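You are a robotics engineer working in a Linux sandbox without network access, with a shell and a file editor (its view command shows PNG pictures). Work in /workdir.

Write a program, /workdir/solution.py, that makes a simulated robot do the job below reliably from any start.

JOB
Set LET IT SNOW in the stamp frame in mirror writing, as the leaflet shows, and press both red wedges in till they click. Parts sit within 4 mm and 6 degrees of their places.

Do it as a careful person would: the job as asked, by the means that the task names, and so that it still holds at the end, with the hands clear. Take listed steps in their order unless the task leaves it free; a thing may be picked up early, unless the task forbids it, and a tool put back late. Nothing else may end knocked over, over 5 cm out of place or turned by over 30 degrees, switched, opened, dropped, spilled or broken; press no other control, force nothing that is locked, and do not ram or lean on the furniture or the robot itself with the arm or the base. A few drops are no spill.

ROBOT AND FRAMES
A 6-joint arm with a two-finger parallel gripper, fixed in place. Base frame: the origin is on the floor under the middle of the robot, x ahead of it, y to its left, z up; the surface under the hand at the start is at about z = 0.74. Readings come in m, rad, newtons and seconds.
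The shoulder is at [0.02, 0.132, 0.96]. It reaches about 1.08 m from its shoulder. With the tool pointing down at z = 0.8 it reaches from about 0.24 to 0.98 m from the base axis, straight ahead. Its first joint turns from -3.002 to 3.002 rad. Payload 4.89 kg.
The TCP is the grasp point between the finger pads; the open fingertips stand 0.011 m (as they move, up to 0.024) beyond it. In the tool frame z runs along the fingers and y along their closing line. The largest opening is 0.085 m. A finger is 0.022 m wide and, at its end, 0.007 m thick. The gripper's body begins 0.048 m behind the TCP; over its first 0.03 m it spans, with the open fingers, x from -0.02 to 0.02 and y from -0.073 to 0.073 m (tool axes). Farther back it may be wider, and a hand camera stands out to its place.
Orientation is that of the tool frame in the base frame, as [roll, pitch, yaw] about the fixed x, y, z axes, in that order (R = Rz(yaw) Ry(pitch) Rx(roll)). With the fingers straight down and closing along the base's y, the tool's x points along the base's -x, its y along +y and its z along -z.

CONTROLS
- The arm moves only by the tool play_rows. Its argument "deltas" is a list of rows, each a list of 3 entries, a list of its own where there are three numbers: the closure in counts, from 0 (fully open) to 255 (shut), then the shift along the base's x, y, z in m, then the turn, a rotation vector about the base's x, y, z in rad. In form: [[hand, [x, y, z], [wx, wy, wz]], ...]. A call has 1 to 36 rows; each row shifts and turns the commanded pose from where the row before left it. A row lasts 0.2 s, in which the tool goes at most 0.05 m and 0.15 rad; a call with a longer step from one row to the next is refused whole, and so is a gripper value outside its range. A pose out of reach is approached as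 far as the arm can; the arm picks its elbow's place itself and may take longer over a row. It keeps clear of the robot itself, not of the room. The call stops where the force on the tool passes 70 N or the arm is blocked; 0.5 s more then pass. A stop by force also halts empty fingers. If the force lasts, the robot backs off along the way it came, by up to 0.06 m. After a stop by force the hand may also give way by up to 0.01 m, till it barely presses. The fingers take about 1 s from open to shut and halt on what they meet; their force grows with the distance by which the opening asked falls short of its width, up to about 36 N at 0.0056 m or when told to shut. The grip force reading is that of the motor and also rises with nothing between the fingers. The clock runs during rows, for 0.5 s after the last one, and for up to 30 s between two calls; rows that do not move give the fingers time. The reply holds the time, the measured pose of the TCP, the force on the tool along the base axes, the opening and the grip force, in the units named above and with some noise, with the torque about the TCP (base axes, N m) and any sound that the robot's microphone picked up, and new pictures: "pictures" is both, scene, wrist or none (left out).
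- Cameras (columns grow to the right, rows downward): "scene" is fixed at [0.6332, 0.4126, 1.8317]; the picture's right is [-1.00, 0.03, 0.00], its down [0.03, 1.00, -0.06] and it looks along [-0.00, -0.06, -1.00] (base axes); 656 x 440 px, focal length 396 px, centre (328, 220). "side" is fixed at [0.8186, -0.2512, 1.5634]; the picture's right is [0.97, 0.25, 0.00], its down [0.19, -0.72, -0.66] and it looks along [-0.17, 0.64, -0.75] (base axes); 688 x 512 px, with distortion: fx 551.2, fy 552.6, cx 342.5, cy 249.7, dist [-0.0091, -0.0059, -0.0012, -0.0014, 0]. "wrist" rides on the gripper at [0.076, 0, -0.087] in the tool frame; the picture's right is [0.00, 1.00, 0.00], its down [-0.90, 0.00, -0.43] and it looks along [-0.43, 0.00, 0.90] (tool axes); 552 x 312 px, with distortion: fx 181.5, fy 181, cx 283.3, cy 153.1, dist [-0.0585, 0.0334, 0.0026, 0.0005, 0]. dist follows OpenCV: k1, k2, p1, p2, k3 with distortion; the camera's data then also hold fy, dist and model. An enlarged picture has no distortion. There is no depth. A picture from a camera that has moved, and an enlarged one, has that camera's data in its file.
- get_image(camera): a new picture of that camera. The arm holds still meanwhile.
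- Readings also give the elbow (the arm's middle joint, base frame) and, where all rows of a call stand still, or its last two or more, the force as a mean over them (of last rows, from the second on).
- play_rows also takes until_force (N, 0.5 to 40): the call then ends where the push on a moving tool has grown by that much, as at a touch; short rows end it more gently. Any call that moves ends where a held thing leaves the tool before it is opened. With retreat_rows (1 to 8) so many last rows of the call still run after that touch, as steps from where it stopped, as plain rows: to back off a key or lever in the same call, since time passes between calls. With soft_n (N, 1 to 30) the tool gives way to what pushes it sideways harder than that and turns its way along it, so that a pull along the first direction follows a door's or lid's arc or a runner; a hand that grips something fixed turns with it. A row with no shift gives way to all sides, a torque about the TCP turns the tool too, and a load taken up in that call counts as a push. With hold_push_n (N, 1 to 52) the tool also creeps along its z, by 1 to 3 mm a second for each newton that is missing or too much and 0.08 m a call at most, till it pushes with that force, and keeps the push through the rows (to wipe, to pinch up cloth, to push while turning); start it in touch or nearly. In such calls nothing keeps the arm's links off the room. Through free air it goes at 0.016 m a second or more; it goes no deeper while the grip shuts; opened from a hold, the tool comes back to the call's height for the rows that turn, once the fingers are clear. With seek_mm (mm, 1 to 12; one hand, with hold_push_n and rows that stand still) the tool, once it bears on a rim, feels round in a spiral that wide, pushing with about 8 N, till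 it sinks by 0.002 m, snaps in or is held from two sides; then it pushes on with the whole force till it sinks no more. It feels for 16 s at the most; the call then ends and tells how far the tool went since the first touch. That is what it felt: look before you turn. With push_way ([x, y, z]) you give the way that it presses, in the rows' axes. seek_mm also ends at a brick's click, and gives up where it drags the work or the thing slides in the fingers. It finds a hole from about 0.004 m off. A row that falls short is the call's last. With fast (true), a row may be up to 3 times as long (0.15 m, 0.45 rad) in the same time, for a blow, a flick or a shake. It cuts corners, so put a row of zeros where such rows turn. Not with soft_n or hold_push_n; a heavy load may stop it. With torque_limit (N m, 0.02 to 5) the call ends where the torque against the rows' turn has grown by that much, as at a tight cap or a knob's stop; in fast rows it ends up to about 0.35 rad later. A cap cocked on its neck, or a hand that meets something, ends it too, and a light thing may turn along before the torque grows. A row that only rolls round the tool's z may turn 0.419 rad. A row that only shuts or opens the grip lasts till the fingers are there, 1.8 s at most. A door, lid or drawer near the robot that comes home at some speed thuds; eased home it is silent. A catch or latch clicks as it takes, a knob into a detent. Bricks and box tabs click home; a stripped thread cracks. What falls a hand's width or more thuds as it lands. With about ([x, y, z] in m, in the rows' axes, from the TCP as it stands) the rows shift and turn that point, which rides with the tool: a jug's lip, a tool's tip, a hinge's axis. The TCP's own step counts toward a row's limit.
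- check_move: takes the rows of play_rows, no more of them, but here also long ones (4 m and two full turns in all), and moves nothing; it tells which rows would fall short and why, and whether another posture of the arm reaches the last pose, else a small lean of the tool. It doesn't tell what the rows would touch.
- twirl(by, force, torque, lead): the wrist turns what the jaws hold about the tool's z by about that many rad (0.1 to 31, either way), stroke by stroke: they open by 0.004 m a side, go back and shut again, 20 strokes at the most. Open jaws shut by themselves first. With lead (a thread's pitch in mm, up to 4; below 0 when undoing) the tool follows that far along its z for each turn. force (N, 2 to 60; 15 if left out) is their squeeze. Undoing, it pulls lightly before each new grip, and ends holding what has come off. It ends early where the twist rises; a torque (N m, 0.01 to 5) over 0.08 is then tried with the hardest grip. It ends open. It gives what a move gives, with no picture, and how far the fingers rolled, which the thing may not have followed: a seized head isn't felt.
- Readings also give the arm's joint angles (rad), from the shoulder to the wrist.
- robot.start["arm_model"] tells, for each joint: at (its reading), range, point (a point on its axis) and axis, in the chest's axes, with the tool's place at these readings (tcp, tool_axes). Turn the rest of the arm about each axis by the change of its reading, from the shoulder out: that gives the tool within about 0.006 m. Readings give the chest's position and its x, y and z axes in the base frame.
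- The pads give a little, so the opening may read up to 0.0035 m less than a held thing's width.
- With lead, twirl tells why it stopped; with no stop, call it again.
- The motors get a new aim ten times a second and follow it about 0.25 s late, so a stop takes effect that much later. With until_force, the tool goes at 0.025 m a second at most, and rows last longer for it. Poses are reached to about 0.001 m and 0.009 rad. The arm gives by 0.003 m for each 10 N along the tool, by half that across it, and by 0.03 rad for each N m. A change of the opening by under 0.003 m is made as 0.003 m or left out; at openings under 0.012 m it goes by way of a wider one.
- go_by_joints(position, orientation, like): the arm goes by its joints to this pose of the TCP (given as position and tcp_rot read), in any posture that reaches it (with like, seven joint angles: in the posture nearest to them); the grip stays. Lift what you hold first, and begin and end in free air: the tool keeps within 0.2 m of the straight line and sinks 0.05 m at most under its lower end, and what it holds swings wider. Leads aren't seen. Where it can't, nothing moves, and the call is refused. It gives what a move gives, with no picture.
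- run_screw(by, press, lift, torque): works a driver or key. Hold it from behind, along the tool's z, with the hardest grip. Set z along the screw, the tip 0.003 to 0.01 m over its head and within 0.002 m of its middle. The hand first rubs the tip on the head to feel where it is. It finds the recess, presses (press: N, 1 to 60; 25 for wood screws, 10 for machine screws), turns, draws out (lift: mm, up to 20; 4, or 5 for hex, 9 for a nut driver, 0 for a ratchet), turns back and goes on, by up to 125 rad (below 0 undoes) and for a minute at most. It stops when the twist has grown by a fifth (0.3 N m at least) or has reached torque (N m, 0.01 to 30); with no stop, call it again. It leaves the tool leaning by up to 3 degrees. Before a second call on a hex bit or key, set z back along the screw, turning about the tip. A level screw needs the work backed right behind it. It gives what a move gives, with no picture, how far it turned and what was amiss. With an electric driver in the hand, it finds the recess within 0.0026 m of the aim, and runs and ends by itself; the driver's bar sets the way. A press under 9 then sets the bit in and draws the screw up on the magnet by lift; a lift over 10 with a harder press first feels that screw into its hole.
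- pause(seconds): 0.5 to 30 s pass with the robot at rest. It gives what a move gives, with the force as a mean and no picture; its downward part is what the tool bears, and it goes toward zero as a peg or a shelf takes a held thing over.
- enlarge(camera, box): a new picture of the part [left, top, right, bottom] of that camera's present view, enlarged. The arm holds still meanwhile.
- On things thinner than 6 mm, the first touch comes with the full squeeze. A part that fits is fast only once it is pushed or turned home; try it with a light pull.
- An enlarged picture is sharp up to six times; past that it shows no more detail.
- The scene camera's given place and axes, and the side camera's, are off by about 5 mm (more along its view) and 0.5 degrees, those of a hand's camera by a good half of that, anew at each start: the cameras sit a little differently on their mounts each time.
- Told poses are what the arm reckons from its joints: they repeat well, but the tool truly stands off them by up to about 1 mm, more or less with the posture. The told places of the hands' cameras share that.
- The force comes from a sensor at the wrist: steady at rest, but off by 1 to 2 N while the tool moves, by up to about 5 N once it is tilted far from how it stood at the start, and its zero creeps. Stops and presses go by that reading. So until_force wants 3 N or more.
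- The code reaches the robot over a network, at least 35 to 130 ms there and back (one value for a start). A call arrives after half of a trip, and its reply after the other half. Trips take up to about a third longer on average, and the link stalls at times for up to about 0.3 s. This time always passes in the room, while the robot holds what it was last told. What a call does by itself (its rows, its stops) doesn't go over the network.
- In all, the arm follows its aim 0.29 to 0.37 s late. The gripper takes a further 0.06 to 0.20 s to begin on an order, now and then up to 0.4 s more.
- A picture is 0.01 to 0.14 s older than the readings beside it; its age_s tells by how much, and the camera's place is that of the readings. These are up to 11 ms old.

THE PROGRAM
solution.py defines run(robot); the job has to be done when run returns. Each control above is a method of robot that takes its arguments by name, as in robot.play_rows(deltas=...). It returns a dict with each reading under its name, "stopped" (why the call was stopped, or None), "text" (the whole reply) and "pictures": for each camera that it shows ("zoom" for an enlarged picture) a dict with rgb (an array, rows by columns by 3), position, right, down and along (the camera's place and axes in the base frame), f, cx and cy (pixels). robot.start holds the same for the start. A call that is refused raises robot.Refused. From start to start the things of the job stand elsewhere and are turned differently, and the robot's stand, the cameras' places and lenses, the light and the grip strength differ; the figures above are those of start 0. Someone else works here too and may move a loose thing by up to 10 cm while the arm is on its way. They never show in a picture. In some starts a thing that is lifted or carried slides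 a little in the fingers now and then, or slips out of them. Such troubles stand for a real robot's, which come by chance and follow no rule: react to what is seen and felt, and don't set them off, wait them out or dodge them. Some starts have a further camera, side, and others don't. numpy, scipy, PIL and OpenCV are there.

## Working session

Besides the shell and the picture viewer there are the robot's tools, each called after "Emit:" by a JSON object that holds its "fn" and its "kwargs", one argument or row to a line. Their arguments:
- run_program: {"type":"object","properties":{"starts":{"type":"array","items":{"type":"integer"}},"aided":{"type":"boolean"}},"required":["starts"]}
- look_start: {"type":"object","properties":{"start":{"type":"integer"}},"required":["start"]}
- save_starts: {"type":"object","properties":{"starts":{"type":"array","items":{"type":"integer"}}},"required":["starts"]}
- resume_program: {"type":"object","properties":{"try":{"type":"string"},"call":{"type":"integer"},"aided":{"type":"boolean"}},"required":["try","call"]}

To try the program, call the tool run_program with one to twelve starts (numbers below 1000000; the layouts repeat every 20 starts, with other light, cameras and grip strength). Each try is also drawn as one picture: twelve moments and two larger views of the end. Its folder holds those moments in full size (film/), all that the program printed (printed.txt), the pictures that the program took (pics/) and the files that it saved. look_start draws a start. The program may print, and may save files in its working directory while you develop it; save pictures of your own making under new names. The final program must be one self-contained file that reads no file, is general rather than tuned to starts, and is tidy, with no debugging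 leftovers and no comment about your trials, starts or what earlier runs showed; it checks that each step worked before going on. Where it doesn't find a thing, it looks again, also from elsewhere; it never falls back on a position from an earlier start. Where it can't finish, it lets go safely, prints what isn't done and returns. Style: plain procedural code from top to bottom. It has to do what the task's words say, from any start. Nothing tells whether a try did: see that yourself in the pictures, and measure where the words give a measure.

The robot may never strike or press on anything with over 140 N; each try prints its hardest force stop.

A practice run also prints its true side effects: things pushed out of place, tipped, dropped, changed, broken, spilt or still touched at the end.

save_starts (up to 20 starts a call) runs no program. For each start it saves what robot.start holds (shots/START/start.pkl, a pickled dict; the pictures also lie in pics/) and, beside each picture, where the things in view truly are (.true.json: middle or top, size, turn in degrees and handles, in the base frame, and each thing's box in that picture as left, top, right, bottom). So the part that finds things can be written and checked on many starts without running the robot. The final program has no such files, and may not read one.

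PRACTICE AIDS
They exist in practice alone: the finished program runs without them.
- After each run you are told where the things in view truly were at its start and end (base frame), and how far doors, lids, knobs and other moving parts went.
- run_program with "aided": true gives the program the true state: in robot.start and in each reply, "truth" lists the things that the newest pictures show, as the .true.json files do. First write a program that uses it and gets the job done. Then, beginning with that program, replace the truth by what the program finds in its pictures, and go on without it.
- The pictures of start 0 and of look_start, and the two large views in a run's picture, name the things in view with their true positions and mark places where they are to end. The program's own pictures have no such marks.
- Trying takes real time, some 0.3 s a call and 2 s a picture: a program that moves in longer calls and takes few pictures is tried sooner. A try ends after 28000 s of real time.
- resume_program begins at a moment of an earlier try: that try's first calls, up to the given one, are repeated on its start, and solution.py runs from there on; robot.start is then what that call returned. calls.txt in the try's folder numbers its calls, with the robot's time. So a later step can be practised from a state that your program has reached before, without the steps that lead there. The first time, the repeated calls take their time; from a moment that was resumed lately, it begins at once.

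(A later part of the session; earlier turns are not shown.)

```bash
cd /workdir && cat src/h_grasp.py src/i_set.py src/z_run.py
```

```text
# ---------------------------------------------------------------- choosing a grasp

PICK_PLAY, RELEASE_PLAY = 5 * MM, 4 * MM
HOVER = 35 * MM


def upright(where):
    return where[2, 2] > 0.7


def on_end(part):
    return part.shape is BAR and abs(part.pose[2, 0]) > 0.7


def grasps(part, leans):
    """The ways to take a part from above: the tool's pose, the part's pose in the tool, the way in, and a cost."""
    for turn in QUARTER_TURNS:
        square, half = part.pose @ turn, extent(part.shape, inverse(turn))
        if square[2, 2] < -0.7 and half[1] < 20 * MM:
            slides = (0, -20, 20, -40, 40) if half[0] > 30 * MM else (0,)
            relief = RELIEF * round(turn[2, 1]) * (part.shape is STAMP)
            width = 2 * half[1] + abs(relief)
            back = pose(-Z * fingertip(width))
            for depth, slide, (pitch, roll) in product((11, 7.5, 5), slides, leans):
                tips = square @ pose([slide * MM, relief / 2, depth * MM - half[2]], Y * pitch * DEG)
                yield SimpleNamespace(tool=tips @ pose(rotvec=X * roll * DEG) @ back, grip=inverse(tips @ back) @ part.pose,
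                                      up=unit(Z - square[:3, 1] * square[2, 1]), width=width,
                                      cost=8 / depth + abs(slide) / 25 + abs(pitch) / 8 + abs(roll) / 3 + abs(relief) / MM)


PLAIN_LEANS = list(product((0, -8, 8, -16, 16), (0,))) + list(product((0,), (-5, 5, -10, 10)))
TURNING_LEANS = list(product((-35, 35, -55, 55), (0,)))


def room(bench, part, tool, opening):
    """How far the hand stays from everything but the part."""
    things = hand(tool, opening)
    return min(lowest(things) - ground(bench, tool[:3, 3]), gap(things, obstacles(bench, part)))


def plan(bench, part, targets, leans=PLAIN_LEANS):
    """The best grasp with which the part can be taken and let go at one of the targets, or None."""
    options = []
    for grasp, target in product(grasps(part, leans), targets):
        release = target @ inverse(grasp.grip)
        if release[2, 2] < -0.5 and all(reachable(shifted(tool, Z * lift)) for tool in (grasp.tool, release) for lift in (0, HOVER)):
            twist = abs(wrist_angle(grasp.tool)) + abs(wrist_angle(release))
            sideways = abs(lean_of(release) @ np.cross(Z, outward(release[:3, 3])))
            repeats = sum(np.abs(tool - grasp.tool).max() < 0.05 and apart(tool, grasp.tool) < 5 * MM for tool in bench.tried)
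            if repeats < 2:
                options.append((grasp.cost + twist / 20 + sideways / 2 + 2 * repeats, grasp, target))
    best, least, rooms = None, np.inf, {}
    for cost, grasp, target in sorted(options, key=lambda option: option[0]):
        if cost >= least:
            break
        if id(grasp) not in rooms:
            rooms[id(grasp)] = room(bench, part, grasp.tool, grasp.width + PICK_PLAY)
        cost += max(2 - rooms[id(grasp)] / MM, 0)
        release = target @ inverse(grasp.grip)
        if cost < least and rooms[id(grasp)] > 0 and room(bench, part, release, grasp.width + RELEASE_PLAY) > 0:
            best, least = SimpleNamespace(**vars(grasp), target=target), cost
    return best


def on_stage(bench, part, stance):
    """Poses all round in which the part could stand on the free spot, clear of other things."""
    middle = bench.stage + Z * extent(part.shape, stance)[2]
    poses = [turned(shifted(stance, middle - stance[:3, 3]), Z * yaw * DEG) for yaw in range(0, 360, 30)]
    gaps = [gap([thing(part.shape, where)], obstacles(bench, part)) for where in poses]
    return [where for where, clear in zip(poses, gaps) if clear >= min(max(gaps), 15 * MM)]


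def nearest_stance(where):
    return max(QUARTER_TURNS, key=lambda turn: turn[2, :3] @ where[2, :3])


def onward_plan(bench, part, seat):
    """A plan that brings an upright part to its seat, or turns any other part towards upright."""
    if upright(part.pose):
        turns = [UPRIGHT] if part.name in ONE_WAY_UP else [UPRIGHT, HALF_TURN]
        return plan(bench, part, [bench.frame @ seat.entry @ turn for turn in turns])
    if part.shape is BAR and not on_end(part):
        # A bar is too long to be held by its ends, so it is turned by way of standing on one.
        stances = [ON_FLANK, inverse(ON_FLANK)]
    else:
        stances = [ON_FRONT, ON_FLANK] if part.pose[2, 2] < -0.7 else [UPRIGHT]
    return plan(bench, part, [where for stance in stances for where in on_stage(bench, part, stance)], TURNING_LEANS)


def next_plan(bench, part, seat):
    """The onward plan, or else one that sets the part down where an onward plan can be made; or None.

    Without a seat, it is a plan that only takes the part to the free spot.
    """
    best = onward_plan(bench, part, seat) if seat else None
    if best is None:
        here, handy = part.pose, []
        for where in on_stage(bench, part, nearest_stance(here)):
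            part.pose = where
            handy += [where] if seat is None or onward_plan(bench, part, seat) else []
        part.pose = here
        best = plan(bench, part, handy) or plan(bench, part, handy, TURNING_LEANS)
    return best


# ---------------------------------------------------------------- picking up and setting down

def chamfer_contrast(view, shape, where):
    """How clearly the inner lines of a part's chamfers show at this pose."""
    where = refine([view], shape, where, resting(1 * MM, 1 * DEG, 1 * MM))[0]
    edges = edge_profiles(view, shape, where, 0, ())
    if edges is None or edges.rim.all():
        return 0.0
    # The lines on a bar's top lie so near its rim that they borrow contrast from it.
    weight = 0.27 if shape is BAR and upright(where) else 1.0
    return weight * np.percentile(edges.slope[~edges.rim, edges.half - 1:edges.half + 2].max(1), 15)


def check_way_up(arm, bench, part):
    """Tells a plain part's base from its other faces by its wider chamfer."""
    middle, length = part.pose[:3, 3], part.pose[:3, part.shape.half.argmax()]
    tools = [raised(arm, within_reach(downward(middle + Z * 60 * MM, heading(side * length)))) for side in (1, -1)]
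    travel(arm, bench, clearest(bench, sorted(tools, key=lambda tool: abs(wrist_angle(tool)))))
    view = wrist_view(arm, middle, 24 * MM)
    turns = [UPRIGHT, ON_HEAD] + [ON_FLANK, inverse(ON_FLANK)] * (part.shape is BLANK)
    part.pose = max([part.pose @ turn for turn in turns], key=lambda where: chamfer_contrast(view, part.shape, where))


def inspect(arm, bench, part):
    """Brings the part's pose up to date by a look from where the hand is, or else from all round."""
    middle, usual = part.pose[:3, 3], FAMILIES[part.family][2]
    view = wrist_view(arm, middle, np.linalg.norm(part.shape.half) + 25 * MM)
    side = min(part.pose[:3, :3].T, key=lambda axis: abs(axis[2]))
    foot = pose(np.r_[middle[:2], ground(bench, middle)], Z * heading(side))
    seen = best_fit(view, part.family, foot, usual, [thing(FRAME, bench.frame)] + placed(bench))
    if seen.score > 0.7 and abs(seen.pose[2, :3] @ part.pose[2, :3]) > 0.6:
        for other in bench.parts + bench.trays:
            other.pose = shifted(other.pose, (seen.pose[:3, 3] - middle) * [1, 1, 0] * (apart(other.pose, seen.pose) < 0.2))
    else:
        seen = look_round(arm, bench, part)
    if seen is None:
        raise Setback(f"the {part.name} is not where it was seen")
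    part.pose, part.name = seen.pose, seen.name


def hover(arm, tool):
    return raised(arm, shifted(tool, Z * HOVER))


def pick(arm, bench, part, grasp):
    bench.tried.append(grasp.tool)
    near = shifted(grasp.tool, grasp.up * HOVER)
    travel(arm, bench, raised(arm, near))
    set_opening(arm, grasp.width + PICK_PLAY)
    if arm.aim[2, 3] > near[2, 3] + 10 * MM:
        move(arm, near, step=12 * MM)
    if feel(arm, grasp.tool, 5, 4 * MM):
        raise Setback(f"the fingers met something beside the {part.name}")
    grip = inverse(arm.tool) @ grasp.tool @ grasp.grip
    grip[1, 3], grip[:3, :3] = grasp.grip[1, 3], grasp.grip[:3, :3]
    set_opening(arm, 0)
    bench.parts = [other for other in bench.parts if other is not part]
    bench.handled.append(part)
    if abs(arm.reply["grip_width"] - grasp.width) > 2 * MM:
        set_opening(arm, max(grasp.width, arm.reply["grip_width"]) + PICK_PLAY)
        raise Setback(f"the {part.name} did not come to lie between the fingers")
    arm.held = SimpleNamespace(part=part, shape=part.shape, grip=grip, width=grasp.width)
    arm.safe_height = height_over(bench.parts)


def check_load(arm, bench):
    """Sees how the part lies between the fingers, and tells whether that could be made out."""
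    where = arm.tool @ arm.held.grip
    view = wrist_view(arm, where[:3, 3], np.linalg.norm(arm.held.shape.half) + 15 * MM)
    blockers = placed(bench)
    x, y, z = arm.tool[:3, :3].T
    slips = [shift_freedom(x * 6 * MM), shift_freedom(z * 6 * MM), turn_freedom(y * 8 * DEG)]
    starts = [where, search(view, arm.held.shape, where, slips, (13, 13, 9), blockers)]
    freedoms = [slip / 6 for slip in slips] + [shift_freedom(y * 0.5 * MM)]
    fits = [refine([view], arm.held.shape, start, freedoms, blockers) for start in starts]
    where, score = fits[fits[1][1] > fits[0][1] + 0.03]
    if score > 0.45:
        arm.held.grip = inverse(arm.tool) @ where
    return score > 0.45


def let_go(arm, play):
    """Opens the fingers a little and lifts them clear."""
    width, arm.held = max(arm.held.width, arm.reply["grip_width"]), None
    set_opening(arm, width + play)
    move(arm, hover(arm, arm.aim), step=8 * MM)


def set_down(arm, bench, target):
    """Puts the held part on the table."""
    part = arm.held.part
    above = raised(arm, target @ inverse(arm.held.grip))
    travel(arm, bench, shifted(above, Z * max((raised(arm, arm.aim) - above)[2, 3], 0)))
    leeway = 8 * MM if not on_end(part) and check_load(arm, bench) else 25 * MM
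    tool = target @ inverse(arm.held.grip)
    if not feel(arm, shifted(tool, Z * leeway), 5, 4 * MM):
        feel(arm, shifted(tool, -Z * leeway))
    part.pose = target
    bench.parts.append(part)
    arm.safe_height = max(arm.safe_height, height_over(bench.parts))
    let_go(arm, 2 * PICK_PLAY)


def spare_picks(bench, family):
    """How often a part of the family has been in the hand without getting to its seat."""
    return (sum(part.family == family for part in bench.handled)
            - sum(seat.family == family and seat.filled is not None for seat in bench.seats))


def take(arm, bench, part, seat):
    """Looks at the part from close by and picks it up; gives the pose that it is to be brought to."""
    grasp = next_plan(bench, part, seat)
    travel(arm, bench, hover(arm, grasp.tool if grasp else over(part.pose[:3, 3], 0, 30 * MM)))
    set_opening(arm, WIDE_OPEN)
    if not on_end(part):
        inspect(arm, bench, part)
    if seat and seat.family in ("bar", "blank") and not on_end(part) and 0 < spare_picks(bench, seat.family) < 8:
        check_way_up(arm, bench, part)
    if seat and upright(part.pose) and part.name != seat.name:
        raise Setback(f"what was taken for the {seat.name} is the {part.name}")
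    grasp = next_plan(bench, part, seat)
    if grasp is None:
        neighbours = [other for other in bench.parts if other is not part and gap([part], [other]) < 20 * MM]
        if seat and neighbours:
            set_down(arm, bench, take(arm, bench, min(neighbours, key=lambda other: gap([part], [other])), None))
        raise Setback(f"there is no room to grip the {part.name}")
    pick(arm, bench, part, grasp)
    return grasp.target


def fetch(arm, bench, part, seat):
    """Gets the part into the hand in a way that suits its seat, by way of the free spot where needed."""
    for _ in range(5):
        target = take(arm, bench, part, seat)
        if in_frame(bench, target[:3, 3]):
            return target
        set_down(arm, bench, target)
    raise Setback(f"the {part.name} could not be brought upright")


# ---------------------------------------------------------------- setting the parts in the frame

PRESS_FORCES = (22, 32, 40)


def make_seat(name, x, y, entry, snugs=()):
    """A part's place in the frame in mm, the offset at which it is let down, and the ways it is then slid."""
    family = name if name in FAMILIES else "stamp"
    shape = FAMILIES[family][0]
    home = pose([x * MM, y * MM, shape.half[2]])
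    return SimpleNamespace(name=name, family=family, shape=shape, home=home, entry=shifted(home, np.array(entry) * MM),
                           snugs=snugs, filled=None, confirmed=False, clicked=False)


def make_seats():
    """The places in the leaflet's order."""
    seats = []
    for row, y, bar_entry in zip(ROWS, (42, -6), [(0, -17, 0.5), (0, -10.5, 9.5)]):
        seats += [make_seat(name, 61.2 - 24 * k, y, (-1.5, -1.5, 1), [X, Y]) for k, name in enumerate(row[:0:-1])]
        seats += [make_seat(row[0], -60, y, (0, -1.5, 1), [Y]), make_seat("bar", 0, y - 24, bar_entry)]
    return seats + [make_seat("wedge", side * POCKET_X / MM, -48, (0, 0, 1.5)) for side in (1, -1)]


def lower_in(arm, bench, seat, entry):
    """Lets the held part down into the frame, a little to one side where it catches."""
    for aside in np.array([0, -1, 1, -2, 2, -3.5]) * MM:
        if not check_load(arm, bench):
            raise Setback(f"the {seat.name} does not lie in the fingers as it did")
        tool = bench.frame @ pose(X * aside) @ entry @ inverse(arm.held.grip)
        move(arm, shifted(tool, Z * (30 * MM - lowest([thing(seat.shape, entry)]))), step=12 * MM)
        feel(arm, tool, step=2 * MM)
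        if arm.tool[2, 3] - tool[2, 3] < 2.5 * MM:
            return
        nudge(arm, Z * 10 * MM)
    raise Setback(f"the {seat.name} does not go down into its place")


def fingers_at(bench, x, y, z):
    """The tool's pose with the shut fingertips at this place in the frame, broadside to the rows."""
    tools = [downward(carry(bench.frame, [x, y, z + fingertip(0)]), heading(side * bench.frame[:3, 0])) for side in (1, -1)]
    return within_reach(min(tools, key=lambda tool: abs(wrist_angle(tool))))


def push_bar(arm, bench, seat):
    """Pushes a bar up to its row with the shut fingers."""
    set_opening(arm, 0)
    behind = seat.entry[1, 3] - 19 * MM
    over_wall = behind < -INSIDE_Y + 9 * MM
    tool = fingers_at(bench, 0, behind, WALL if over_wall else 0)
    travel(arm, bench, raised(arm, tool))
    move(arm, shifted(tool, Z * 18 * MM), step=12 * MM)
    feel(arm, shifted(tool, -Z * 3 * MM if over_wall else Z * 8 * MM))
    if over_wall:
        nudge(arm, Z * 1 * MM)
    feel(arm, shifted(arm.aim, bench.frame[:3, 1] * (seat.home[1, 3] - behind - 12 * MM)), 7, 2 * MM)
    nudge(arm, -bench.frame[:3, 1] * 5 * MM)
    move(arm, hover(arm, arm.aim), step=12 * MM)


def see_seat(arm, bench, seat):
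    """Tells whether the right part sits in the seat the right way round, and notes its pose."""
    home = bench.frame @ seat.home
    view = wrist_view(arm, home[:3, 3], np.linalg.norm(seat.shape.half) + 15 * MM)
    blockers = [thing(FRAME, bench.frame)] + contents(bench.frame, [other for other in bench.seats if other is not seat])
    where, score = refine([view], seat.shape, bench.frame @ seat.filled, resting(1 * MM, 2 * DEG), blockers)
    if seat.family == "bar" and score < 0.5 and seat.confirmed:
        # Hemmed in by the rows, a bar shows no edges of its own and is known by its colour.
        where, score = bench.frame @ seat.filled, 0.7
    part = judged(view, seat.family, where, score, blockers)
    squareness = part.pose[:3, 0] @ home[:3, 0]
    sits = (part.score > (0.3 if seat.confirmed else 0.45) and part.name == seat.name and apart(part.pose, home) < 3 * MM
            and (squareness if seat.name in ONE_WAY_UP else abs(squareness)) > np.cos(5 * DEG))
    if sits:
        seat.filled, seat.confirmed = inverse(bench.frame) @ part.pose, True
    return sits


def review(arm, bench):
    """Looks over the filled seats from above, and gives those that are amiss from every side."""
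    amiss = [seat for seat in bench.seats if seat.filled is not None]
    for angle in (0, 1.6, -1.6):
        if amiss:
            travel(arm, bench, over(bench.frame[:3, 3], angle, 0.13, 0.025))
            set_opening(arm, WIDE_OPEN)
            check_frame(arm, bench)
            amiss = [seat for seat in amiss if not see_seat(arm, bench, seat)]
    return amiss


def put_in(arm, bench, seat, target):
    """Sets the held part in its seat and checks that it sits there."""
    entry = inverse(bench.frame) @ target
    travel(arm, bench, raised(arm, target @ inverse(arm.held.grip)))
    check_frame(arm, bench)
    lower_in(arm, bench, seat, entry)
    seat.filled, seat.confirmed = seat.home, False
    for way in seat.snugs:
        feel(arm, shifted(arm.aim, bench.frame[:3, :3] @ way * 5 * MM), step=0.8 * MM)
    let_go(arm, RELEASE_PLAY)
    for _ in range(3 if seat.family == "bar" else 1):
        if seat.family == "bar":
            push_bar(arm, bench, seat)
        set_opening(arm, WIDE_OPEN)
        if see_seat(arm, bench, seat) or not review(arm, bench):
            return
    raise Setback(f"the {seat.name} does not sit in its place")


def press_wedge(arm, bench, seat):
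    """Presses a wedge down with the shut fingers till it clicks."""
    set_opening(arm, 0)
    above = (*seat.filled[:2, 3], 2 * seat.shape.half[2])
    travel(arm, bench, raised(arm, fingers_at(bench, *above)))
    check_frame(arm, bench)
    tool = fingers_at(bench, *above)
    move(arm, shifted(tool, Z * 12 * MM), step=12 * MM)
    for force in PRESS_FORCES:
        feel(arm, shifted(tool, -Z * 15 * MM), force)
        sunk = force == PRESS_FORCES[-1] and arm.tool[2, 3] < tool[2, 3] + 0.3 * MM
        seat.clicked = "snap" in str(arm.reply.get("heard")) or sunk
        if seat.clicked:
            break
    nudge(arm, Z * 30 * MM)
    if not seat.clicked:
        raise Setback("the wedge did not click")


def fill(arm, bench, seat):
    fitting = ([part for part in bench.parts if part.name == seat.name]
               or [part for part in bench.parts if part.family == seat.family and not upright(part.pose)])
    if not fitting:
        raise Setback(f"the {seat.name} was not found")
    latest = bench.handled[-1].pose if bench.handled else bench.frame
    put_in(arm, bench, seat, fetch(arm, bench, min(fitting, key=lambda part: apart(part.pose, latest)), seat))


# ---------------------------------------------------------------- the job

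ATTEMPTS = 20


def put_aside(arm, bench):
    """Empties the hand onto the free spot."""
    if arm.held:
        part = arm.held.part
        poses = on_stage(bench, part, nearest_stance(turned(part.pose, -lean_of(arm.tool))))
        set_down(arm, bench, min(poses, key=lambda where: abs(wrist_angle(where @ inverse(arm.held.grip)))))


def take_stock(arm, bench, choice):
    """Finds the loose parts, and takes out of the frame whatever does not sit rightly in it."""
    for _ in range(5):
        arm.safe_height = WARY_HEIGHT
        survey(arm, bench, choice)
        strays = [part for part in bench.parts if in_frame(bench, part.pose[:3, 3], 12 * MM)]
        if strays:
            set_down(arm, bench, take(arm, bench, max(strays, key=lambda part: part.pose[2, 3]), None))
            continue
        amiss = review(arm, bench)
        if not amiss:
            return
        for seat in amiss:
            seat.filled = None
            bench.handled.append(SimpleNamespace(family=seat.family, shape=seat.shape, pose=bench.frame @ seat.home))
    raise Setback("the frame could not be cleared")


def do_job(arm, bench, choice):
    """Does what is left of the job, beginning with a fresh look at everything."""
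    put_aside(arm, bench)
    locate_frame(arm, bench, choice)
    if not any(seat.clicked for seat in bench.seats):
        take_stock(arm, bench, choice)
        for seat in bench.seats:
            if seat.filled is None:
                fill(arm, bench, seat)
        if review(arm, bench):
            raise Setback("not every part sits in its place")
    for seat in bench.seats:
        if seat.family == "wedge" and not seat.clicked:
            press_wedge(arm, bench, seat)
    return review(arm, bench)


def withdraw(arm, bench):
    """Sets down whatever is in the hand, and takes the arm clear."""
    for choice in range(3):
        try:
            put_aside(arm, bench)
            return park(arm, bench, choice)
        except (Setback, arm.robot.Refused) as setback:
            print(f"Setback: {setback}.")


def run(robot):
    pictures = robot.start["pictures"]
    arm = SimpleNamespace(robot=robot, closure=0, held=None, table_colour=1.0, calibrated=False, safe_height=WARY_HEIGHT)
    take_readings(arm, robot.start)
    arm.aim = arm.tool
    arm.mount = inverse(arm.tool) @ told_pose(pictures["wrist"])
    scene = make_view(pictures["scene"], told_pose(pictures["scene"]))
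    bench = SimpleNamespace(scene_pose=scene.pose, middle=onto_plane(scene, scene.centre, TABLE), seats=make_seats(),
                            leaflet=[], trays=[], handled=[], tried=[], random=np.random.default_rng(0))
    amiss = []
    for attempt in range(ATTEMPTS):
        try:
            amiss = do_job(arm, bench, attempt)
            break
        except (Setback, robot.Refused) as setback:
            print(f"Setback: {setback}.")
            arm.safe_height = WARY_HEIGHT
    withdraw(arm, bench)
    undone = [f"the {seat.name} is not in its place" for seat in bench.seats if seat.filled is None]
    undone += [f"the {seat.name} may be out of place" for seat in amiss]
    undone += ["a wedge has not clicked" for seat in bench.seats if seat.family == "wedge" and not seat.clicked]
    print(f"Not done: {'; '.join(undone)}." if undone else "LET IT SNOW is set and both wedges have clicked.")
```

```bash
cd /workdir && ls runs/045_start84 runs/045_start84/film; ls runs/045_start84/pics | tail -30; cat show.py
```

```text
runs/045_start84:
calls.txt
film
film.png
pics
printed.txt
scene1.pkl
scene10.pkl
scene11.pkl
scene12.pkl
scene2.pkl
scene3.pkl
scene4.pkl
scene5.pkl
scene6.pkl
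scene7.pkl
scene8.pkl
scene9.pkl
solution.py
state1.pkl
state2.pkl
state3.pkl
state4.pkl
state5.pkl
stray1.pkl
stray2.pkl
stray3.pkl
trace.txt
views.pkl

runs/045_start84/film:
00_0s.png
01_35s.png
02_95s.png
03_130s.png
04_194s.png
05_263s.png
06_395s.png
07_547s.png
08_679s.png
09_765s.png
10_880s.png
11_982s.png
777_zoom.json
777_zoom.png
778_zoom.json
778_zoom.png
779_zoom.json
779_zoom.png
780_zoom.json
780_zoom.png
781_zoom.json
781_zoom.png
782_zoom.json
782_zoom.png
783_zoom.json
783_zoom.png
784_zoom.json
784_zoom.png
785_zoom.json
785_zoom.png
786_zoom.json
786_zoom.png
787_zoom.json
787_zoom.png
788_zoom.json
788_zoom.png
789_zoom.json
789_zoom.png
790_zoom.json
790_zoom.png
791_zoom.json
791_zoom.png
exec(open('/workdir/dev.py').read())
import sys
V=views(sys.argv[1]); ns=[int(a) for a in sys.argv[2:]]
save([draw(V[n].rgb,V[n].view,[(V[n].shape,V[n].where,'%d %s'%(n,V[n].tag))]) for n in ns],cols=min(3,len(ns)))
```

```bash
cd /workdir && grep -n -E "DROP|WAY|!!|== fill bar|STRAY" runs/045_start84/trace.txt | cut -c1-200; cat runs/045_start84/printed.txt | tail; python3 show.py 045_start84 355 362 343 317 316 320
```

```text
29: 118.5 DROP E [127.3 115.4 54.3 | -0.1 -0.1 -20.9]
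30: 118.5 !! fill Setback let fall #45
38: 171.7  STRAY1 2.4s stamp stamp 0.86 [762.4 333.1 758.6 | 179.9 -0.1 -26.6] vs letter e stamp d=[-0.6  0.1 -0.4] yaw -0.6
43: 189.6 DROP stamp [134.2 -10.8 51.5 | -161.2 46.8 67.3]
44: 189.6 !! fill Setback let fall #85
52: 236.5  STRAY2 2.4s stamp stamp 0.81 [614.6 283.6 751.4 | -175.3 88.9 -130.2] vs letter e stamp d=[-1.4 -1.4 -0.6] yaw 78.8
61: 283.4  STRAY3 2.4s stamp stamp 0.74 [477.8 333.4 751.1 | 171.7 -88.7 38.4] vs letter e stamp d=[-1.2 -0.6 -0.9] yaw 8.4
74: 337.4 DROP E [96.7 -49.9 55.0 | -0.1 -0.1 19.7]
75: 337.4 !! fill Setback let fall #132
140: 521.9 == fill bar [0.0 18.0 7.5 | 0.0 0.0 0.0]
206: 705.7 DROP W [-89.7 -91.9 54.6 | -0.3 -0.3 -49.5]
207: 705.7 !! fill Setback let fall #209
239: 801.6 == fill bar [0.0 -30.0 7.5 | 0.0 0.0 0.0]
245: 817.6 DROP bar [-90.0 -101.8 49.1 | 0.3 0.3 -157.8]
246: 817.6 !! fill Setback let fall #267
252: 848.5 == fill bar [0.0 -30.0 7.5 | 0.0 0.0 0.0]
255: 856.0  WAY bar #317 thinks 0 0.028 0.009
Setback: let fall.
Setback: let fall.
Setback: let fall.
Setback: let fall.
Setback: let fall.
LET IT SNOW is set and both wedges have clicked.
```

View /workdir/runs/045_start84/film.png

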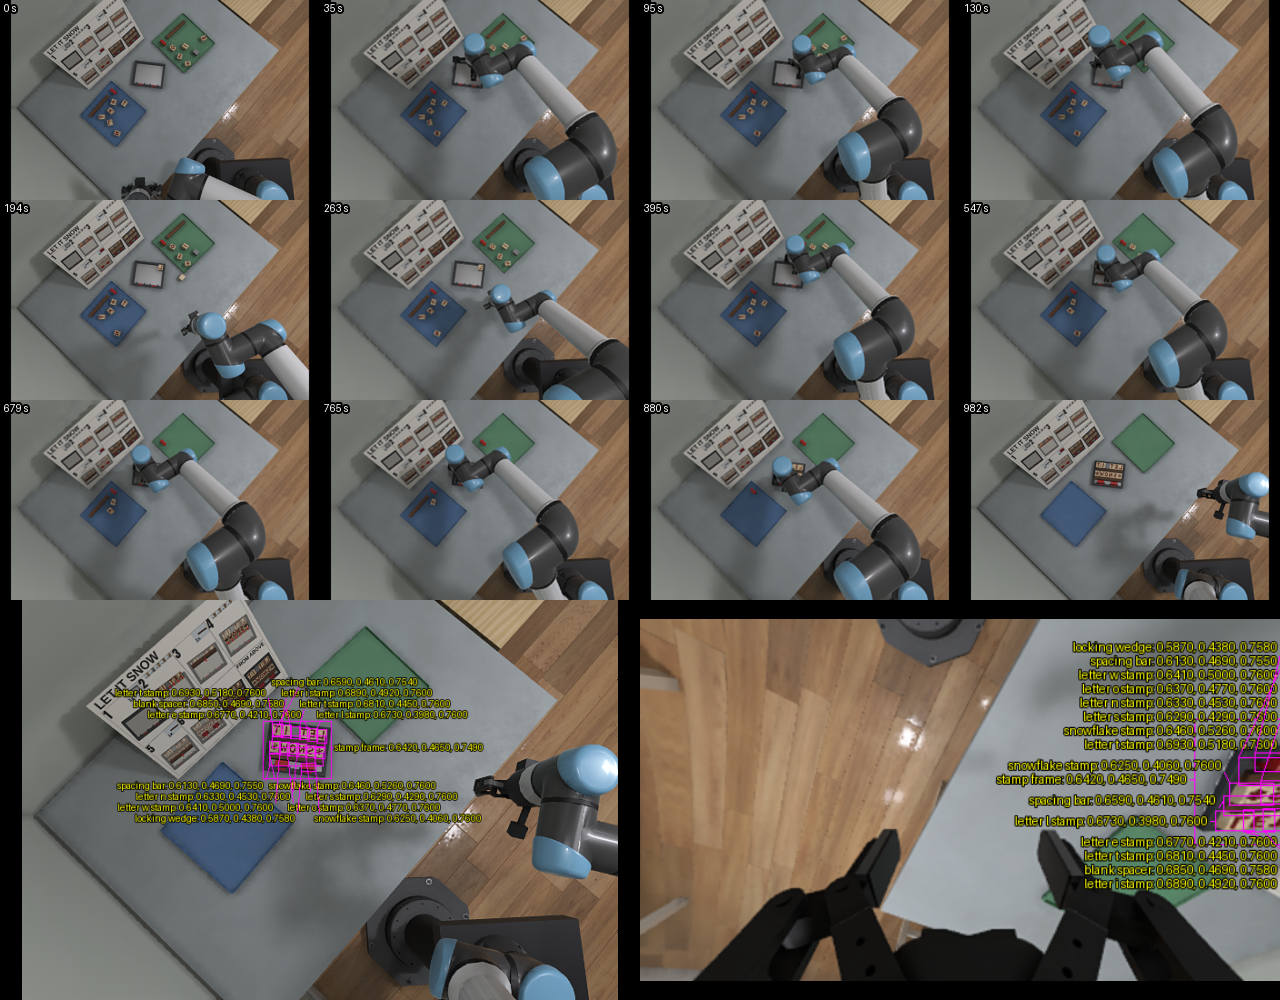

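View /workdir/pics/a.png

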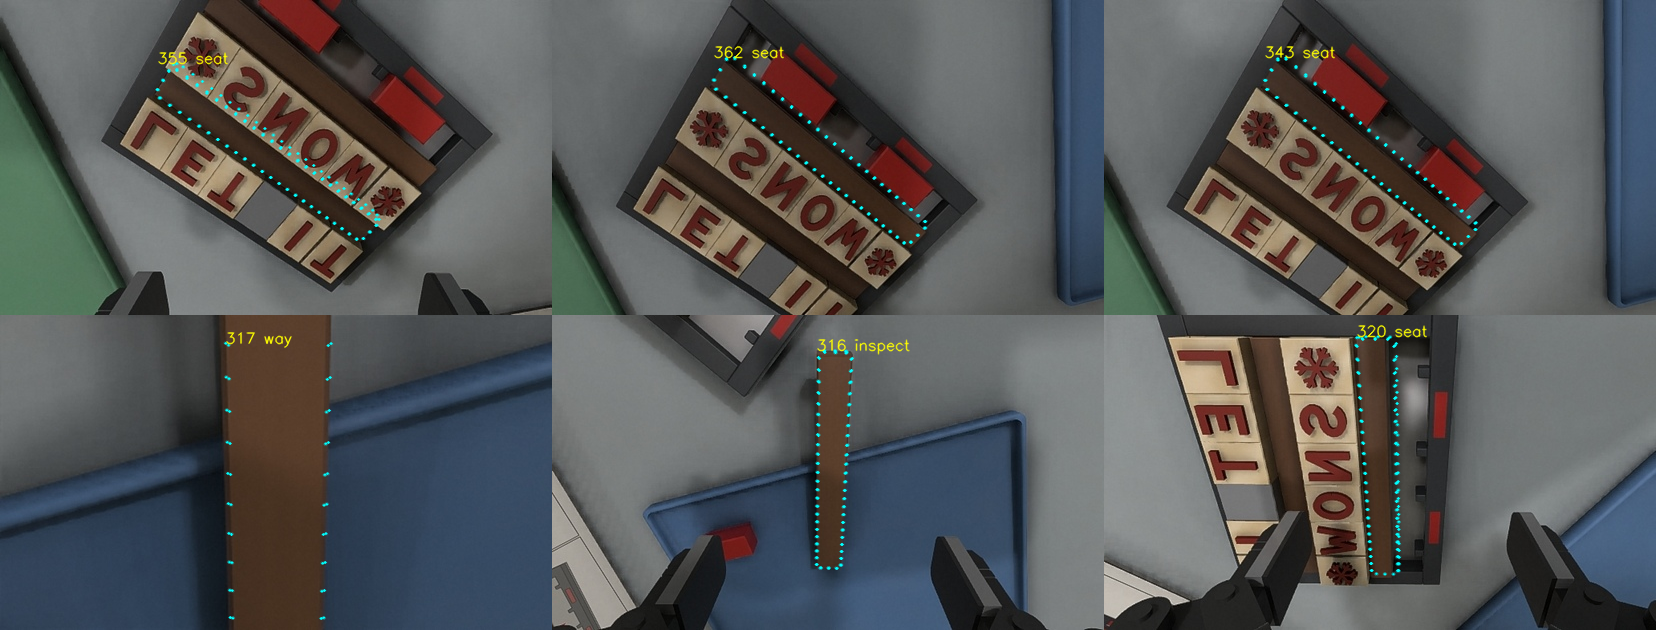

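```bash
cd /workdir && cat dbg.py && python3 - <<'E'
import glob,re
rows=[]
for f in sorted(glob.glob('runs/0[34]*/trace.txt')):
    L=open(f).read().split('\n')
    for i,l in enumerate(L):
        if ' seat bar' in l:
            rows.append((f.split('/')[1],[x.strip()[:110] for x in L[max(0,i-5):i] if 'feel' in x or 'load' in x]))
print(len(rows))
for r in rows[-60:]:
    print(r[0], ' || '.join(re.sub(r'short.*?F \[.*?\]','',x)[6:70] for x in r[1]))
E
```

```text
# ======== development only ========
import warnings; warnings.simplefilter("ignore",UserWarning)
import time, functools, pickle, traceback
np.set_printoptions(precision=1,suppress=True,linewidth=200)
_G=SimpleNamespace(arm=None,bench=None,f=open("trace.txt","w"),views=[],truth=None)
def _log(*a): print("%6.1f"%(_G.arm.reply["clock"] if _G.arm else 0),*a,file=_G.f,flush=True)
def _p(T): return "[%.1f %.1f %.1f | %.1f %.1f %.1f]"%(*T[:3,3]/MM,*Rotation.from_matrix(T[:3,:3]).as_euler("xyz",degrees=True))
def _wrap(name,after=None,before=None):
    f=globals()[name]
    @functools.wraps(f)
    def g(*a,**k):
        if a and hasattr(a[0],"robot"): _G.arm=a[0]
        if len(a)>1 and hasattr(a[1],"seats"): _G.bench=a[1]
        b=before(*a,**k) if before else None
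        try: r=f(*a,**k)
        except Exception as e:
            if not getattr(e,"_seen",0): _log("!!",name,type(e).__name__,e,"#%d"%getattr(_G,"n",0)); e._seen=1; _G.sb=getattr(_G,"sb",0)+1; pickle.dump((_G.bench,{k:v for k,v in vars(_G.arm).items() if k not in("robot","reply")}),open("state%d.pkl"%_G.sb,"wb"))
            raise
        if after: after(r,b,*a,**k)
        return r
    globals()[name]=g
def _true(where):
    T=_G.truth or []
    if not T: return ""
    t=min(T,key=lambda t:np.linalg.norm(np.array(t["centre"])-where[:3,3]))
    return "vs %s d=%s yaw %.1f"%(t["name"],(where[:3,3]-t["centre"])/MM,(heading(where[:3,0])/DEG-t["yaw"]+90)%180-90)
_en=enlarged
def enlarged(arm,camera,corners):
    r=arm.robot.enlarge(camera=camera,box=[int(round(v)) for v in corners]); _G.truth=r.get("truth") or _G.truth; _G.n=getattr(_G,"n",0)+1; _G.pic=r["pictures"]["zoom"]
    return r["pictures"]["zoom"]
_rf=refine
def refine(views,shape,where,freedoms,blockers=()):
    r=_rf(views,shape,where,freedoms,blockers); _G.score=r[1]; _G.last=(views[0].pose,shape,r[0]); return r
def _keep(tag,shape,where):
    _G.views.append((tag,_G.n,{k:(cv2.imencode(".jpg",v[...,::-1],[1,96])[1] if k=="rgb" else v) for k,v in _G.pic.items()},_G.last[0],[k for k in("STAMP","BLANK","BAR","WEDGE","FRAME") if globals()[k] is shape][0],where,_G.arm.tool,_G.arm.reply["grip_width"],_G.arm.table_colour,getattr(_G.bench,"frame",None),[s.filled for s in _G.bench.seats]))
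    return "#%d"%_G.n
_wrap("sight_frame",lambda r,b,arm,bench:_log("sight",_p(bench.frame),arm.table_colour,_true(bench.frame)))
_wrap("touch_floor",lambda r,b,arm,bench:_log("floor",bench.frame[2,3]/MM))
_ls=least_squares
def least_squares(*a,**k):
    r=_ls(*a,**k); _log("calib n",len(r.fun)//12,"median %.2f max %.2f"%(np.median(np.abs(r.fun))/MM,np.abs(r.fun).max()/MM),r.x/MM); return r
_wrap("calibrate",lambda r,b,arm,bench:_log("calibrated",_p(bench.frame),_p(arm.mount),_true(bench.frame)))
_wrap("survey",lambda r,b,arm,bench,*a,**k:_log("survey",*["%s:%.2f"%(p.name[:3],p.score) for p in bench.parts],"trays",len(bench.trays),"leaflet",len(bench.leaflet),"stage",bench.stage/MM))
_wrap("fill",None,lambda arm,bench,seat:_log("== fill",seat.name,_p(seat.home)))
_wrap("next_plan",lambda r,b,bench,part,seat:_log(" NO PLAN",_p(part.pose)) if r is None else _log(" plan %.1fs"%(time.process_time()-b),"grip",_p(r.grip),"cost %.1f w %.0f room %.1f wrist %.1f"%(r.cost,r.width/MM,room(bench,part,r.tool,r.width+PICK_PLAY)/MM,wrist_angle(r.tool)),"seat" if in_frame(bench,r.target[:3,3]) else "STAGE"),lambda *a:time.process_time())
_wrap("inspect",lambda r,b,arm,bench,part:_log(" inspect",_keep("inspect",part.shape,part.pose),part.name,"%.2f"%_G.best.score,_p(part.pose),"moved",(part.pose-b)[:3,3]/MM,_true(part.pose)),lambda arm,bench,part:part.pose)
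_wrap("pick",lambda r,b,arm,*a:_log(" picked w %.1f"%(arm.reply["grip_width"]/MM),arm.reply["wrist_force"]))
_wrap("check_load",lambda r,b,arm,bench:_log(" load",_keep("load",arm.held.shape,arm.tool@arm.held.grip),"%.2f"%_G.score if r else "BAD","d",(arm.held.grip-b)[:3,3]/MM,rotvec_between(b,arm.held.grip)/DEG,_true(arm.tool@arm.held.grip)),lambda arm,bench:arm.held.grip)
_wrap("check_frame",lambda r,b,arm,bench:_log(" frame",_keep("frame",FRAME,bench.frame),"%.2f"%_G.score,"d",_p(inverse(b)@bench.frame)),lambda arm,bench:bench.frame)
def _feel(r,b,arm,goal,*a,**k):
    F=_G.bench.frame; R=F[:3,:3].T
    _log("  feel",r,"short",R@(goal-arm.tool)[:3,3]/MM,"F",R@arm.reply["wrist_force"],"held "+_p(inverse(F)@arm.tool@arm.held.grip) if arm.held else "tips %s"%(carry(inverse(F)@arm.tool,Z*fingertip(0))/MM))
_wrap("feel",_feel)
_jd=judged
def judged(*a):
    r=_jd(*a); _G.part=r; return r
_bf=best_fit
def best_fit(*a):
    r=_bf(*a); _G.best=r; return r
def _seat(r,b,arm,bench,seat):
    tag=_keep("seat",seat.shape,_G.part.pose); t="%s %s %.2f/%.2f"%(seat.name,tag,_G.score,_G.part.score)
    if getattr(_G,"rev",None) is not None and r: _G.rev.append("%s%s:%.2f"%(seat.name[:2],tag,_G.part.score))
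    else: _log(" seat",t,r,_G.part.name,_p(inverse(bench.frame@seat.home)@_G.part.pose),_true(_G.part.pose))
_wrap("see_seat",_seat)
def _rev0(*a): _G.rev=[]
def _rev(r,*a): _log("review",*_G.rev,"AMISS" if r else "",[s.name for s in r]); _G.rev=None
_wrap("review",_rev,_rev0)
def _stray(r,b,views,guess,floor,known,random):
    _G.strays=getattr(_G,"strays",0)+1
    pickle.dump(([dict(vars(v),rgb=v.rgb.astype(np.float16)) for v in views],guess.family,guess.pose,floor,known,r.pose,_G.truth,_G.bench.frame),open("stray%d.pkl"%_G.strays,"wb"))
    _log(" STRAY%d %.1fs"%(_G.strays,time.process_time()-b),guess.family,r.name,"%.2f"%r.score,_p(r.pose),_true(r.pose))
_wrap("find_stray",_stray,lambda *a:time.process_time())
_cc=chamfer_contrast
_C=[]
def chamfer_contrast(*a):
    r=_cc(*a); _C.append("%.3f"%r); return r
def _way(r,b,arm,bench,part):
    _log(" WAY",part.family,_keep("way",part.shape,part.pose),"thinks %.0f"%(np.arccos(np.clip(part.pose[2,2],-1,1))/DEG),*_C); _C.clear()
_wrap("check_way_up",_way)
_wrap("take"); _wrap("do_job"); _wrap("press_wedge")
def _play(r,b,arm,*a,**k):
    x={k:v for k,v in arm.reply.items() if "sound" in k or "hear" in k}
    if x or (not r and "as much as was asked" not in str(arm.reply["stopped"])): _log("  play",r,x,arm.reply["stopped"],arm.reply["position"] if not r else "")
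_wrap("play",_play)
_wrap("move")
def _scene(r,b,arm,*a):
    _G.scenes=getattr(_G,"scenes",0)+1
    pickle.dump((cv2.imencode(".jpg",np.uint8(np.clip(r.rgb[...,::-1]*100,0,255)),[1,97,cv2.IMWRITE_JPEG_SAMPLING_FACTOR,cv2.IMWRITE_JPEG_SAMPLING_FACTOR_444])[1],r.pose,r.f,r.centre,getattr(_G.bench,"frame",None)),open("scene%d.pkl"%_G.scenes,"wb"))
_wrap("scene_view",_scene)
_wrap("overview")
_run=run
def run(robot):
    try: _run(robot)
    except Exception: _log(traceback.format_exc()); print("CRASH")
    pickle.dump(_G.views,open("views.pkl","wb"))
40
030_start61  load #68 0.97 d [ 0.1 -0.3  1. ] [ 0.  -0.1  0. ] ||   feel False  held [0.2 0.3 7.3 | 0.1 0.0 -0.0] ||   feel True  tips [  0.1 -17.5   8.5] ||   feel False  tips [-0.2  3.6  9. ]
030_start61  load #96 0.98 d [-0.2 -0.3  0.4] [-0.   0.2  0. ] ||   feel False  held [-0.1 -40.4 16.6 | 0.0 -0.1 179.8] ||   feel True  tips [ -0.3 -59.5  11.7] ||   feel False  tips [ -0.  -44.   13.1]
030_start62  load #69 0.96 d [0.6 0.2 1.3] [-0.   0.6  0. ] ||   feel False  held [-0.2 1.0 7.2 | -0.0 0.3 -179.9] ||   feel True  tips [  0.1 -17.8   8.4] ||   feel True  tips [0.9 3.1 8.9]
030_start62  load #97 0.94 d [-0.2  0.3  0.9] [-0.  -0.3  0. ] ||   feel False  held [0.5 -40.4 16.6 | -0.4 0.1 0.2] ||   feel True  tips [ -0.3 -59.3  11.6] ||   feel False  tips [ -0.1 -43.8  12. ]
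030_start63  load #53 0.97 d [-0.   0.   1.7] [-0.  -0.4  0. ] ||   feel False  held [0.3 0.5 7.5 | -0.1 0.3 0.1] ||   feel False  tips [  0.2 -18.2   8.5] ||   feel True  tips [-0.2  3.1  9.1]
030_start63  load #81 0.86 d [-0.3  0.2  1.9] [-0.  -0.1 -0. ] ||   feel False  held [-0.6 -40.2 16.9 | 0.1 0.0 -179.8] ||   feel True  tips [  0.  -59.9  11.6] ||   feel False  tips [ -0.7 -43.6  13.4]
030_start64  load #53 0.96 d [0.  0.1 0.4] [-0.   0.3 -0. ] ||   feel False  held [0.4 1.0 7.6 | 0.0 -0.1 -0.0] ||   feel False  tips [ -0.1 -17.9   8.7] ||   feel True  tips [0.4 3.1 9.2]
030_start64  load #81 0.95 d [ 0.  -0.1  0.5] [ 0.   0.4 -0. ] ||   feel False  held [-0.6 -40.7 16.3 | -0.2 0.3 179.9] ||   feel True  tips [ -0.3 -59.2  11.7] ||   feel False  tips [ -0.6 -44.2  13.5]
030_start65  load #134 0.96 d [-1.2 -0.2  2.8] [ 0. -2. -0.] ||   feel False  held [-0.2 0.8 7.2 | 0.0 0.1 179.9] ||   feel False  tips [  0.  -17.8   8.5] ||   feel True  tips [-0.   3.2  8.9]
030_start65  load #162 0.88 d [-0.6 -0.4  1.6] [-0.  -0.7  0. ] ||   feel False  held [0.4 -40.6 17.2 | 0.1 -0.2 -179.9] ||   feel True  tips [ -0.1 -59.8  11.5] ||   feel True  tips [  0.  -43.9  13. ]
030_start66   feel True  held [-1.6 0.4 18.7 | -0.1 0.1 -0.1] ||  load #55 0.90 d [-0.1  0.   0.3] [-0. -0. -0.] ||   feel False  held [1.3 1.4 7.4 | 0.0 -0.0 0.4] ||   feel False  tips [ -0.1 -17.8   8.5] ||   feel True  tips [-0.4  3.3  9. ]
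030_start66  load #83 0.95 d [-0.1 -0.1  0.8] [ 0.  -0.3 -0. ] ||   feel False  held [-0.3 -40.1 16.5 | 0.0 -0.1 -179.9] ||   feel True  tips [  0.2 -59.6  11.5] ||   feel True  tips [ -0.1 -44.4  13.2]
030_start67   feel True  held [-0.4 1.2 17.9 | -0.0 0.2 -179.9] ||  load #68 0.97 d [ 0.2  0.1 -0.3] [0.  0.5 0. ] ||   feel True  held [-0.8 1.2 7.8 | -0.0 -0.2 -179.9] ||   feel False  tips [ -0.1 -18.2   8.1] ||   feel True  tips [-0.1  2.9  8.9]
030_start67  load #96 0.95 d [ 0.2 -0.3  0.9] [ 0.  -0.3  0. ] ||   feel False  held [0.0 -40.2 16.9 | 0.1 -0.1 -179.8] ||   feel True  tips [ -0.1 -59.5  11.8] ||   feel False  tips [ -0.3 -43.6  12.1]
030_start68  load #105 0.92 d [ 0.4 -0.2  2.9] [ 0.  -3.9 -0. ] ||   feel False  held [0.5 0.5 7.5 | 0.2 -0.1 0.0] ||   feel False  tips [  0.1 -18.    8.8] ||   feel True  tips [0.1 3.4 9.1]
030_start68  load #133 0.96 d [-0.2 -0.3  1. ] [-0.  -0.7  0. ] ||   feel False  held [-0.2 -40.6 16.7 | -0.3 -0.3 -179.8] ||   feel True  tips [  0.  -59.5  11.9] ||   feel False  tips [ -0.1 -43.8  13.7]
030_start69  load #53 0.95 d [-0.5 -0.1  1.9] [ 0. -1.  0.] ||   feel False  held [0.6 1.0 7.7 | -0.1 0.2 0.0] ||   feel False  tips [ -0.1 -18.3   8.3] ||   feel True  tips [-0.  -1.7  7.8]
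030_start69  load #81 0.90 d [-0.1 -0.1  1.4] [ 0.  -0.3 -0. ] ||   feel False  held [0.5 -39.6 16.3 | -0.1 0.0 -180.0] ||   feel True  tips [  0.2 -59.4  11.9] ||   feel False  tips [ -0.2 -43.9  13.2]
030_start70  load #140 0.92 d [-0.2 -0.1  3.5] [-0.  -1.1 -0. ] ||   feel False  held [0.6 1.2 7.8 | 0.1 0.2 -179.9] ||   feel False  tips [  0.2 -17.8   8.6] ||   feel True  tips [0.4 3.2 9. ]
030_start70  load #168 0.89 d [-0.1 -0.1  3.1] [ 0.  -0.3  0. ] ||   feel False  held [0.5 -40.9 16.3 | -0.1 -0.0 0.0] ||   feel True  tips [  0.1 -59.4  11.8] ||   feel True  tips [  0.6 -43.8  13.6]
030_start71  load #83 0.95 d [ 0.1 -0.1  1.4] [-0.  -1.2 -0. ] ||   feel False  held [0.7 1.7 7.5 | 0.1 -0.2 179.9] ||   feel False  tips [  0.  -17.7   8.5] ||   feel True  tips [0.2 3.4 8.9]
030_start71  load #111 0.93 d [-0.9 -0.1  2.2] [ 0.  -1.1  0. ] ||   feel False  held [0.0 -40.7 17.0 | -0.2 -0.1 179.8] ||   feel True  tips [ -0.1 -59.4  11.7] ||   feel False  tips [  0.2 -43.3  13.2]
030_start72  load #67 0.96 d [-0.3  0.1  4.2] [-0.   0.5 -0. ] ||   feel False  held [0.3 0.4 7.8 | 0.1 -0.2 -179.9] ||   feel False  tips [  0.1 -18.    8.7] ||   feel True  tips [-0.7  3.   9. ]
030_start72  load #144 0.95 d [0.6 0.1 2.3] [-0.  -0.4 -0. ] ||   feel False  held [-0.2 -40.6 16.4 | 0.0 0.2 -179.9] ||   feel True  tips [  0.7 -59.6  11.7] ||   feel False  tips [  0.1 -43.8  13.7]
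045_start80  load #224 0.91 d [ 0.3  0.2 -1.1] [ 0.  -0.2  0. ] vs spacing b ||   feel True  held [-0.2 0.8 9.6 | -0.0 0.3 -0.0] ||   feel False  tips [  0.2 -18.    8.3] ||   feel True  tips [0.7 3.3 9. ]
045_start80  load #318 0.91 d [ 0.1 -0.  -1.7] [ 0.  -1.5  0. ] vs spacing b ||   feel False  held [-0.6 -41.1 17.3 | 0.2 -0.0 -0.1] ||   feel True  tips [  0.  -59.4  11.6] ||   feel False  tips [ -0.4 -44.1  13.6]
045_start81  load #164 0.84 d [-0.1 -0.  -0.3] [-0.  0. -0.] vs spacing bar  ||   feel False  held [-0.5 1.5 7.9 | 0.1 0.0 0.0] ||   feel False  tips [ -0.2 -17.8   8.5] ||   feel True  tips [-0.4  3.2  9. ]
045_start81   load #283 0.86 d [ 0.2 -0.1 -0.8] [-0.  1.  0.] vs spacing bar ||    feel False  held [-0.5 -40.3 17.1 | 0.2 0.2 -179.7] ||    feel True  tips [  0.4 -59.8  11.9] ||    feel True  tips [  0.7 -44.1  13.4]
045_start82  load #185 0.86 d [-0.1 -0.3 -0.8] [0.  0.6 0. ] vs spacing bar  ||   feel True  held [-0.1 0.7 8.6 | -0.1 0.3 179.9] ||   feel False  tips [  0.1 -18.1   8.8] ||   feel True  tips [-0.2  3.1  8.9]
045_start82   load #253 0.87 d [-0.  -0.2 -0.9] [-0.   0.6  0. ] vs spacing  ||    feel False  held [0.8 -40.2 16.6 | 0.1 -0.2 0.1] ||    feel True  tips [ -0.2 -59.7  11.6] ||    feel False  tips [ -0.2 -43.8  12.8]
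045_start83  load #238 0.82 d [-0.  -0.1 -0.4] [ 0.  -1.2  0. ] vs spacing b ||   feel True  held [-0.2 0.5 9.2 | 0.1 -0.2 -180.0] ||   feel False  tips [ -0.3 -17.8   8.3] ||   feel True  tips [0.2 2.9 8.9]
045_start83  load #267 0.83 d [ 0.4 -0.1 -0.9] [ 0.  -0.4  0. ] vs spacing b ||   feel False  held [-0.4 -40.2 16.8 | -0.1 0.3 -179.8] ||   feel True  tips [ -0.1 -59.6  11.4] ||   feel False  tips [ -0.5 -43.6  13.3]
045_start84  load #191 0.91 d [ 0.4  0.  -1.3] [0.  0.7 0. ] vs spacing bar  ||   feel True  held [0.7 0.9 9.5 | -0.1 -0.0 0.1] ||   feel False  tips [ -0.1 -18.    8.6] ||   feel True  tips [-0.3  3.3  9.3]
045_start84  load #319 0.90 d [ 0.2  0.2 -3.8] [ 0.   4.3 -0. ] vs spacing b ||   feel True  held [-0.2 -41.8 18.5 | 0.2 -0.1 179.8] ||   feel True  tips [  0.4 -58.9  11.8] ||   feel False  tips [ -0.4 -41.9  12.9]
045_start85  load #171 0.93 d [ 0.2 -0.  -1.1] [ 0.   0.1 -0. ] vs spacing b ||   feel False  held [-0.9 1.1 8.8 | 0.2 0.1 179.8] ||   feel False  tips [  0.2 -17.9   8.5] ||   feel True  tips [0.5 3.  9. ]
045_start85  load #199 0.85 d [-0.  -0.1 -1.5] [-0.   0.2 -0. ] vs spacing b ||   feel False  held [0.0 -40.3 17.8 | -0.1 0.0 -179.7] ||   feel True  tips [ -0.1 -59.3  11.7] ||   feel True  tips [  0.2 -44.1  13.2]
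045_start86  load #226 0.72 d [ 0.1 -0.6 -0. ] [-0.   1.2 -0. ] vs spacing b ||   feel True  held [-0.5 1.5 8.4 | 0.1 0.2 0.0] ||   feel False  tips [ -0.3 -18.4   8. ] ||   feel True  tips [-0.4  3.7  8.9]
045_start86   load #321 0.73 d [-0.4 -0.5 -1.2] [ 0.  -1.3  0. ] vs spacing  ||    feel False  held [0.1 -40.4 17.1 | -0.1 0.1 -180.0] ||    feel True  tips [ -0.2 -59.9  11.7] ||    feel False  tips [  0.4 -44.1  12.4]
045_start87  load #167 0.81 d [-0.4 -0.2 -0.5] [ 0. -1. -0.] vs spacing bar  ||   feel False  held [0.0 1.5 8.9 | -0.2 0.2 179.9] ||   feel False  tips [ -0.3 -17.4   8.4] ||   feel True  tips [ 0.3 -0.6  8.5]
045_start87  load #274 0.84 d [ 0.  -0.3 -0.8] [ 0.  -0.3  0. ] vs spacing b ||   feel False  held [-0.2 -40.6 17.1 | -0.2 0.0 -179.9] ||   feel True  tips [ -0.1 -59.5  11.6] ||   feel True  tips [  0.3 -44.5  11.9]
```

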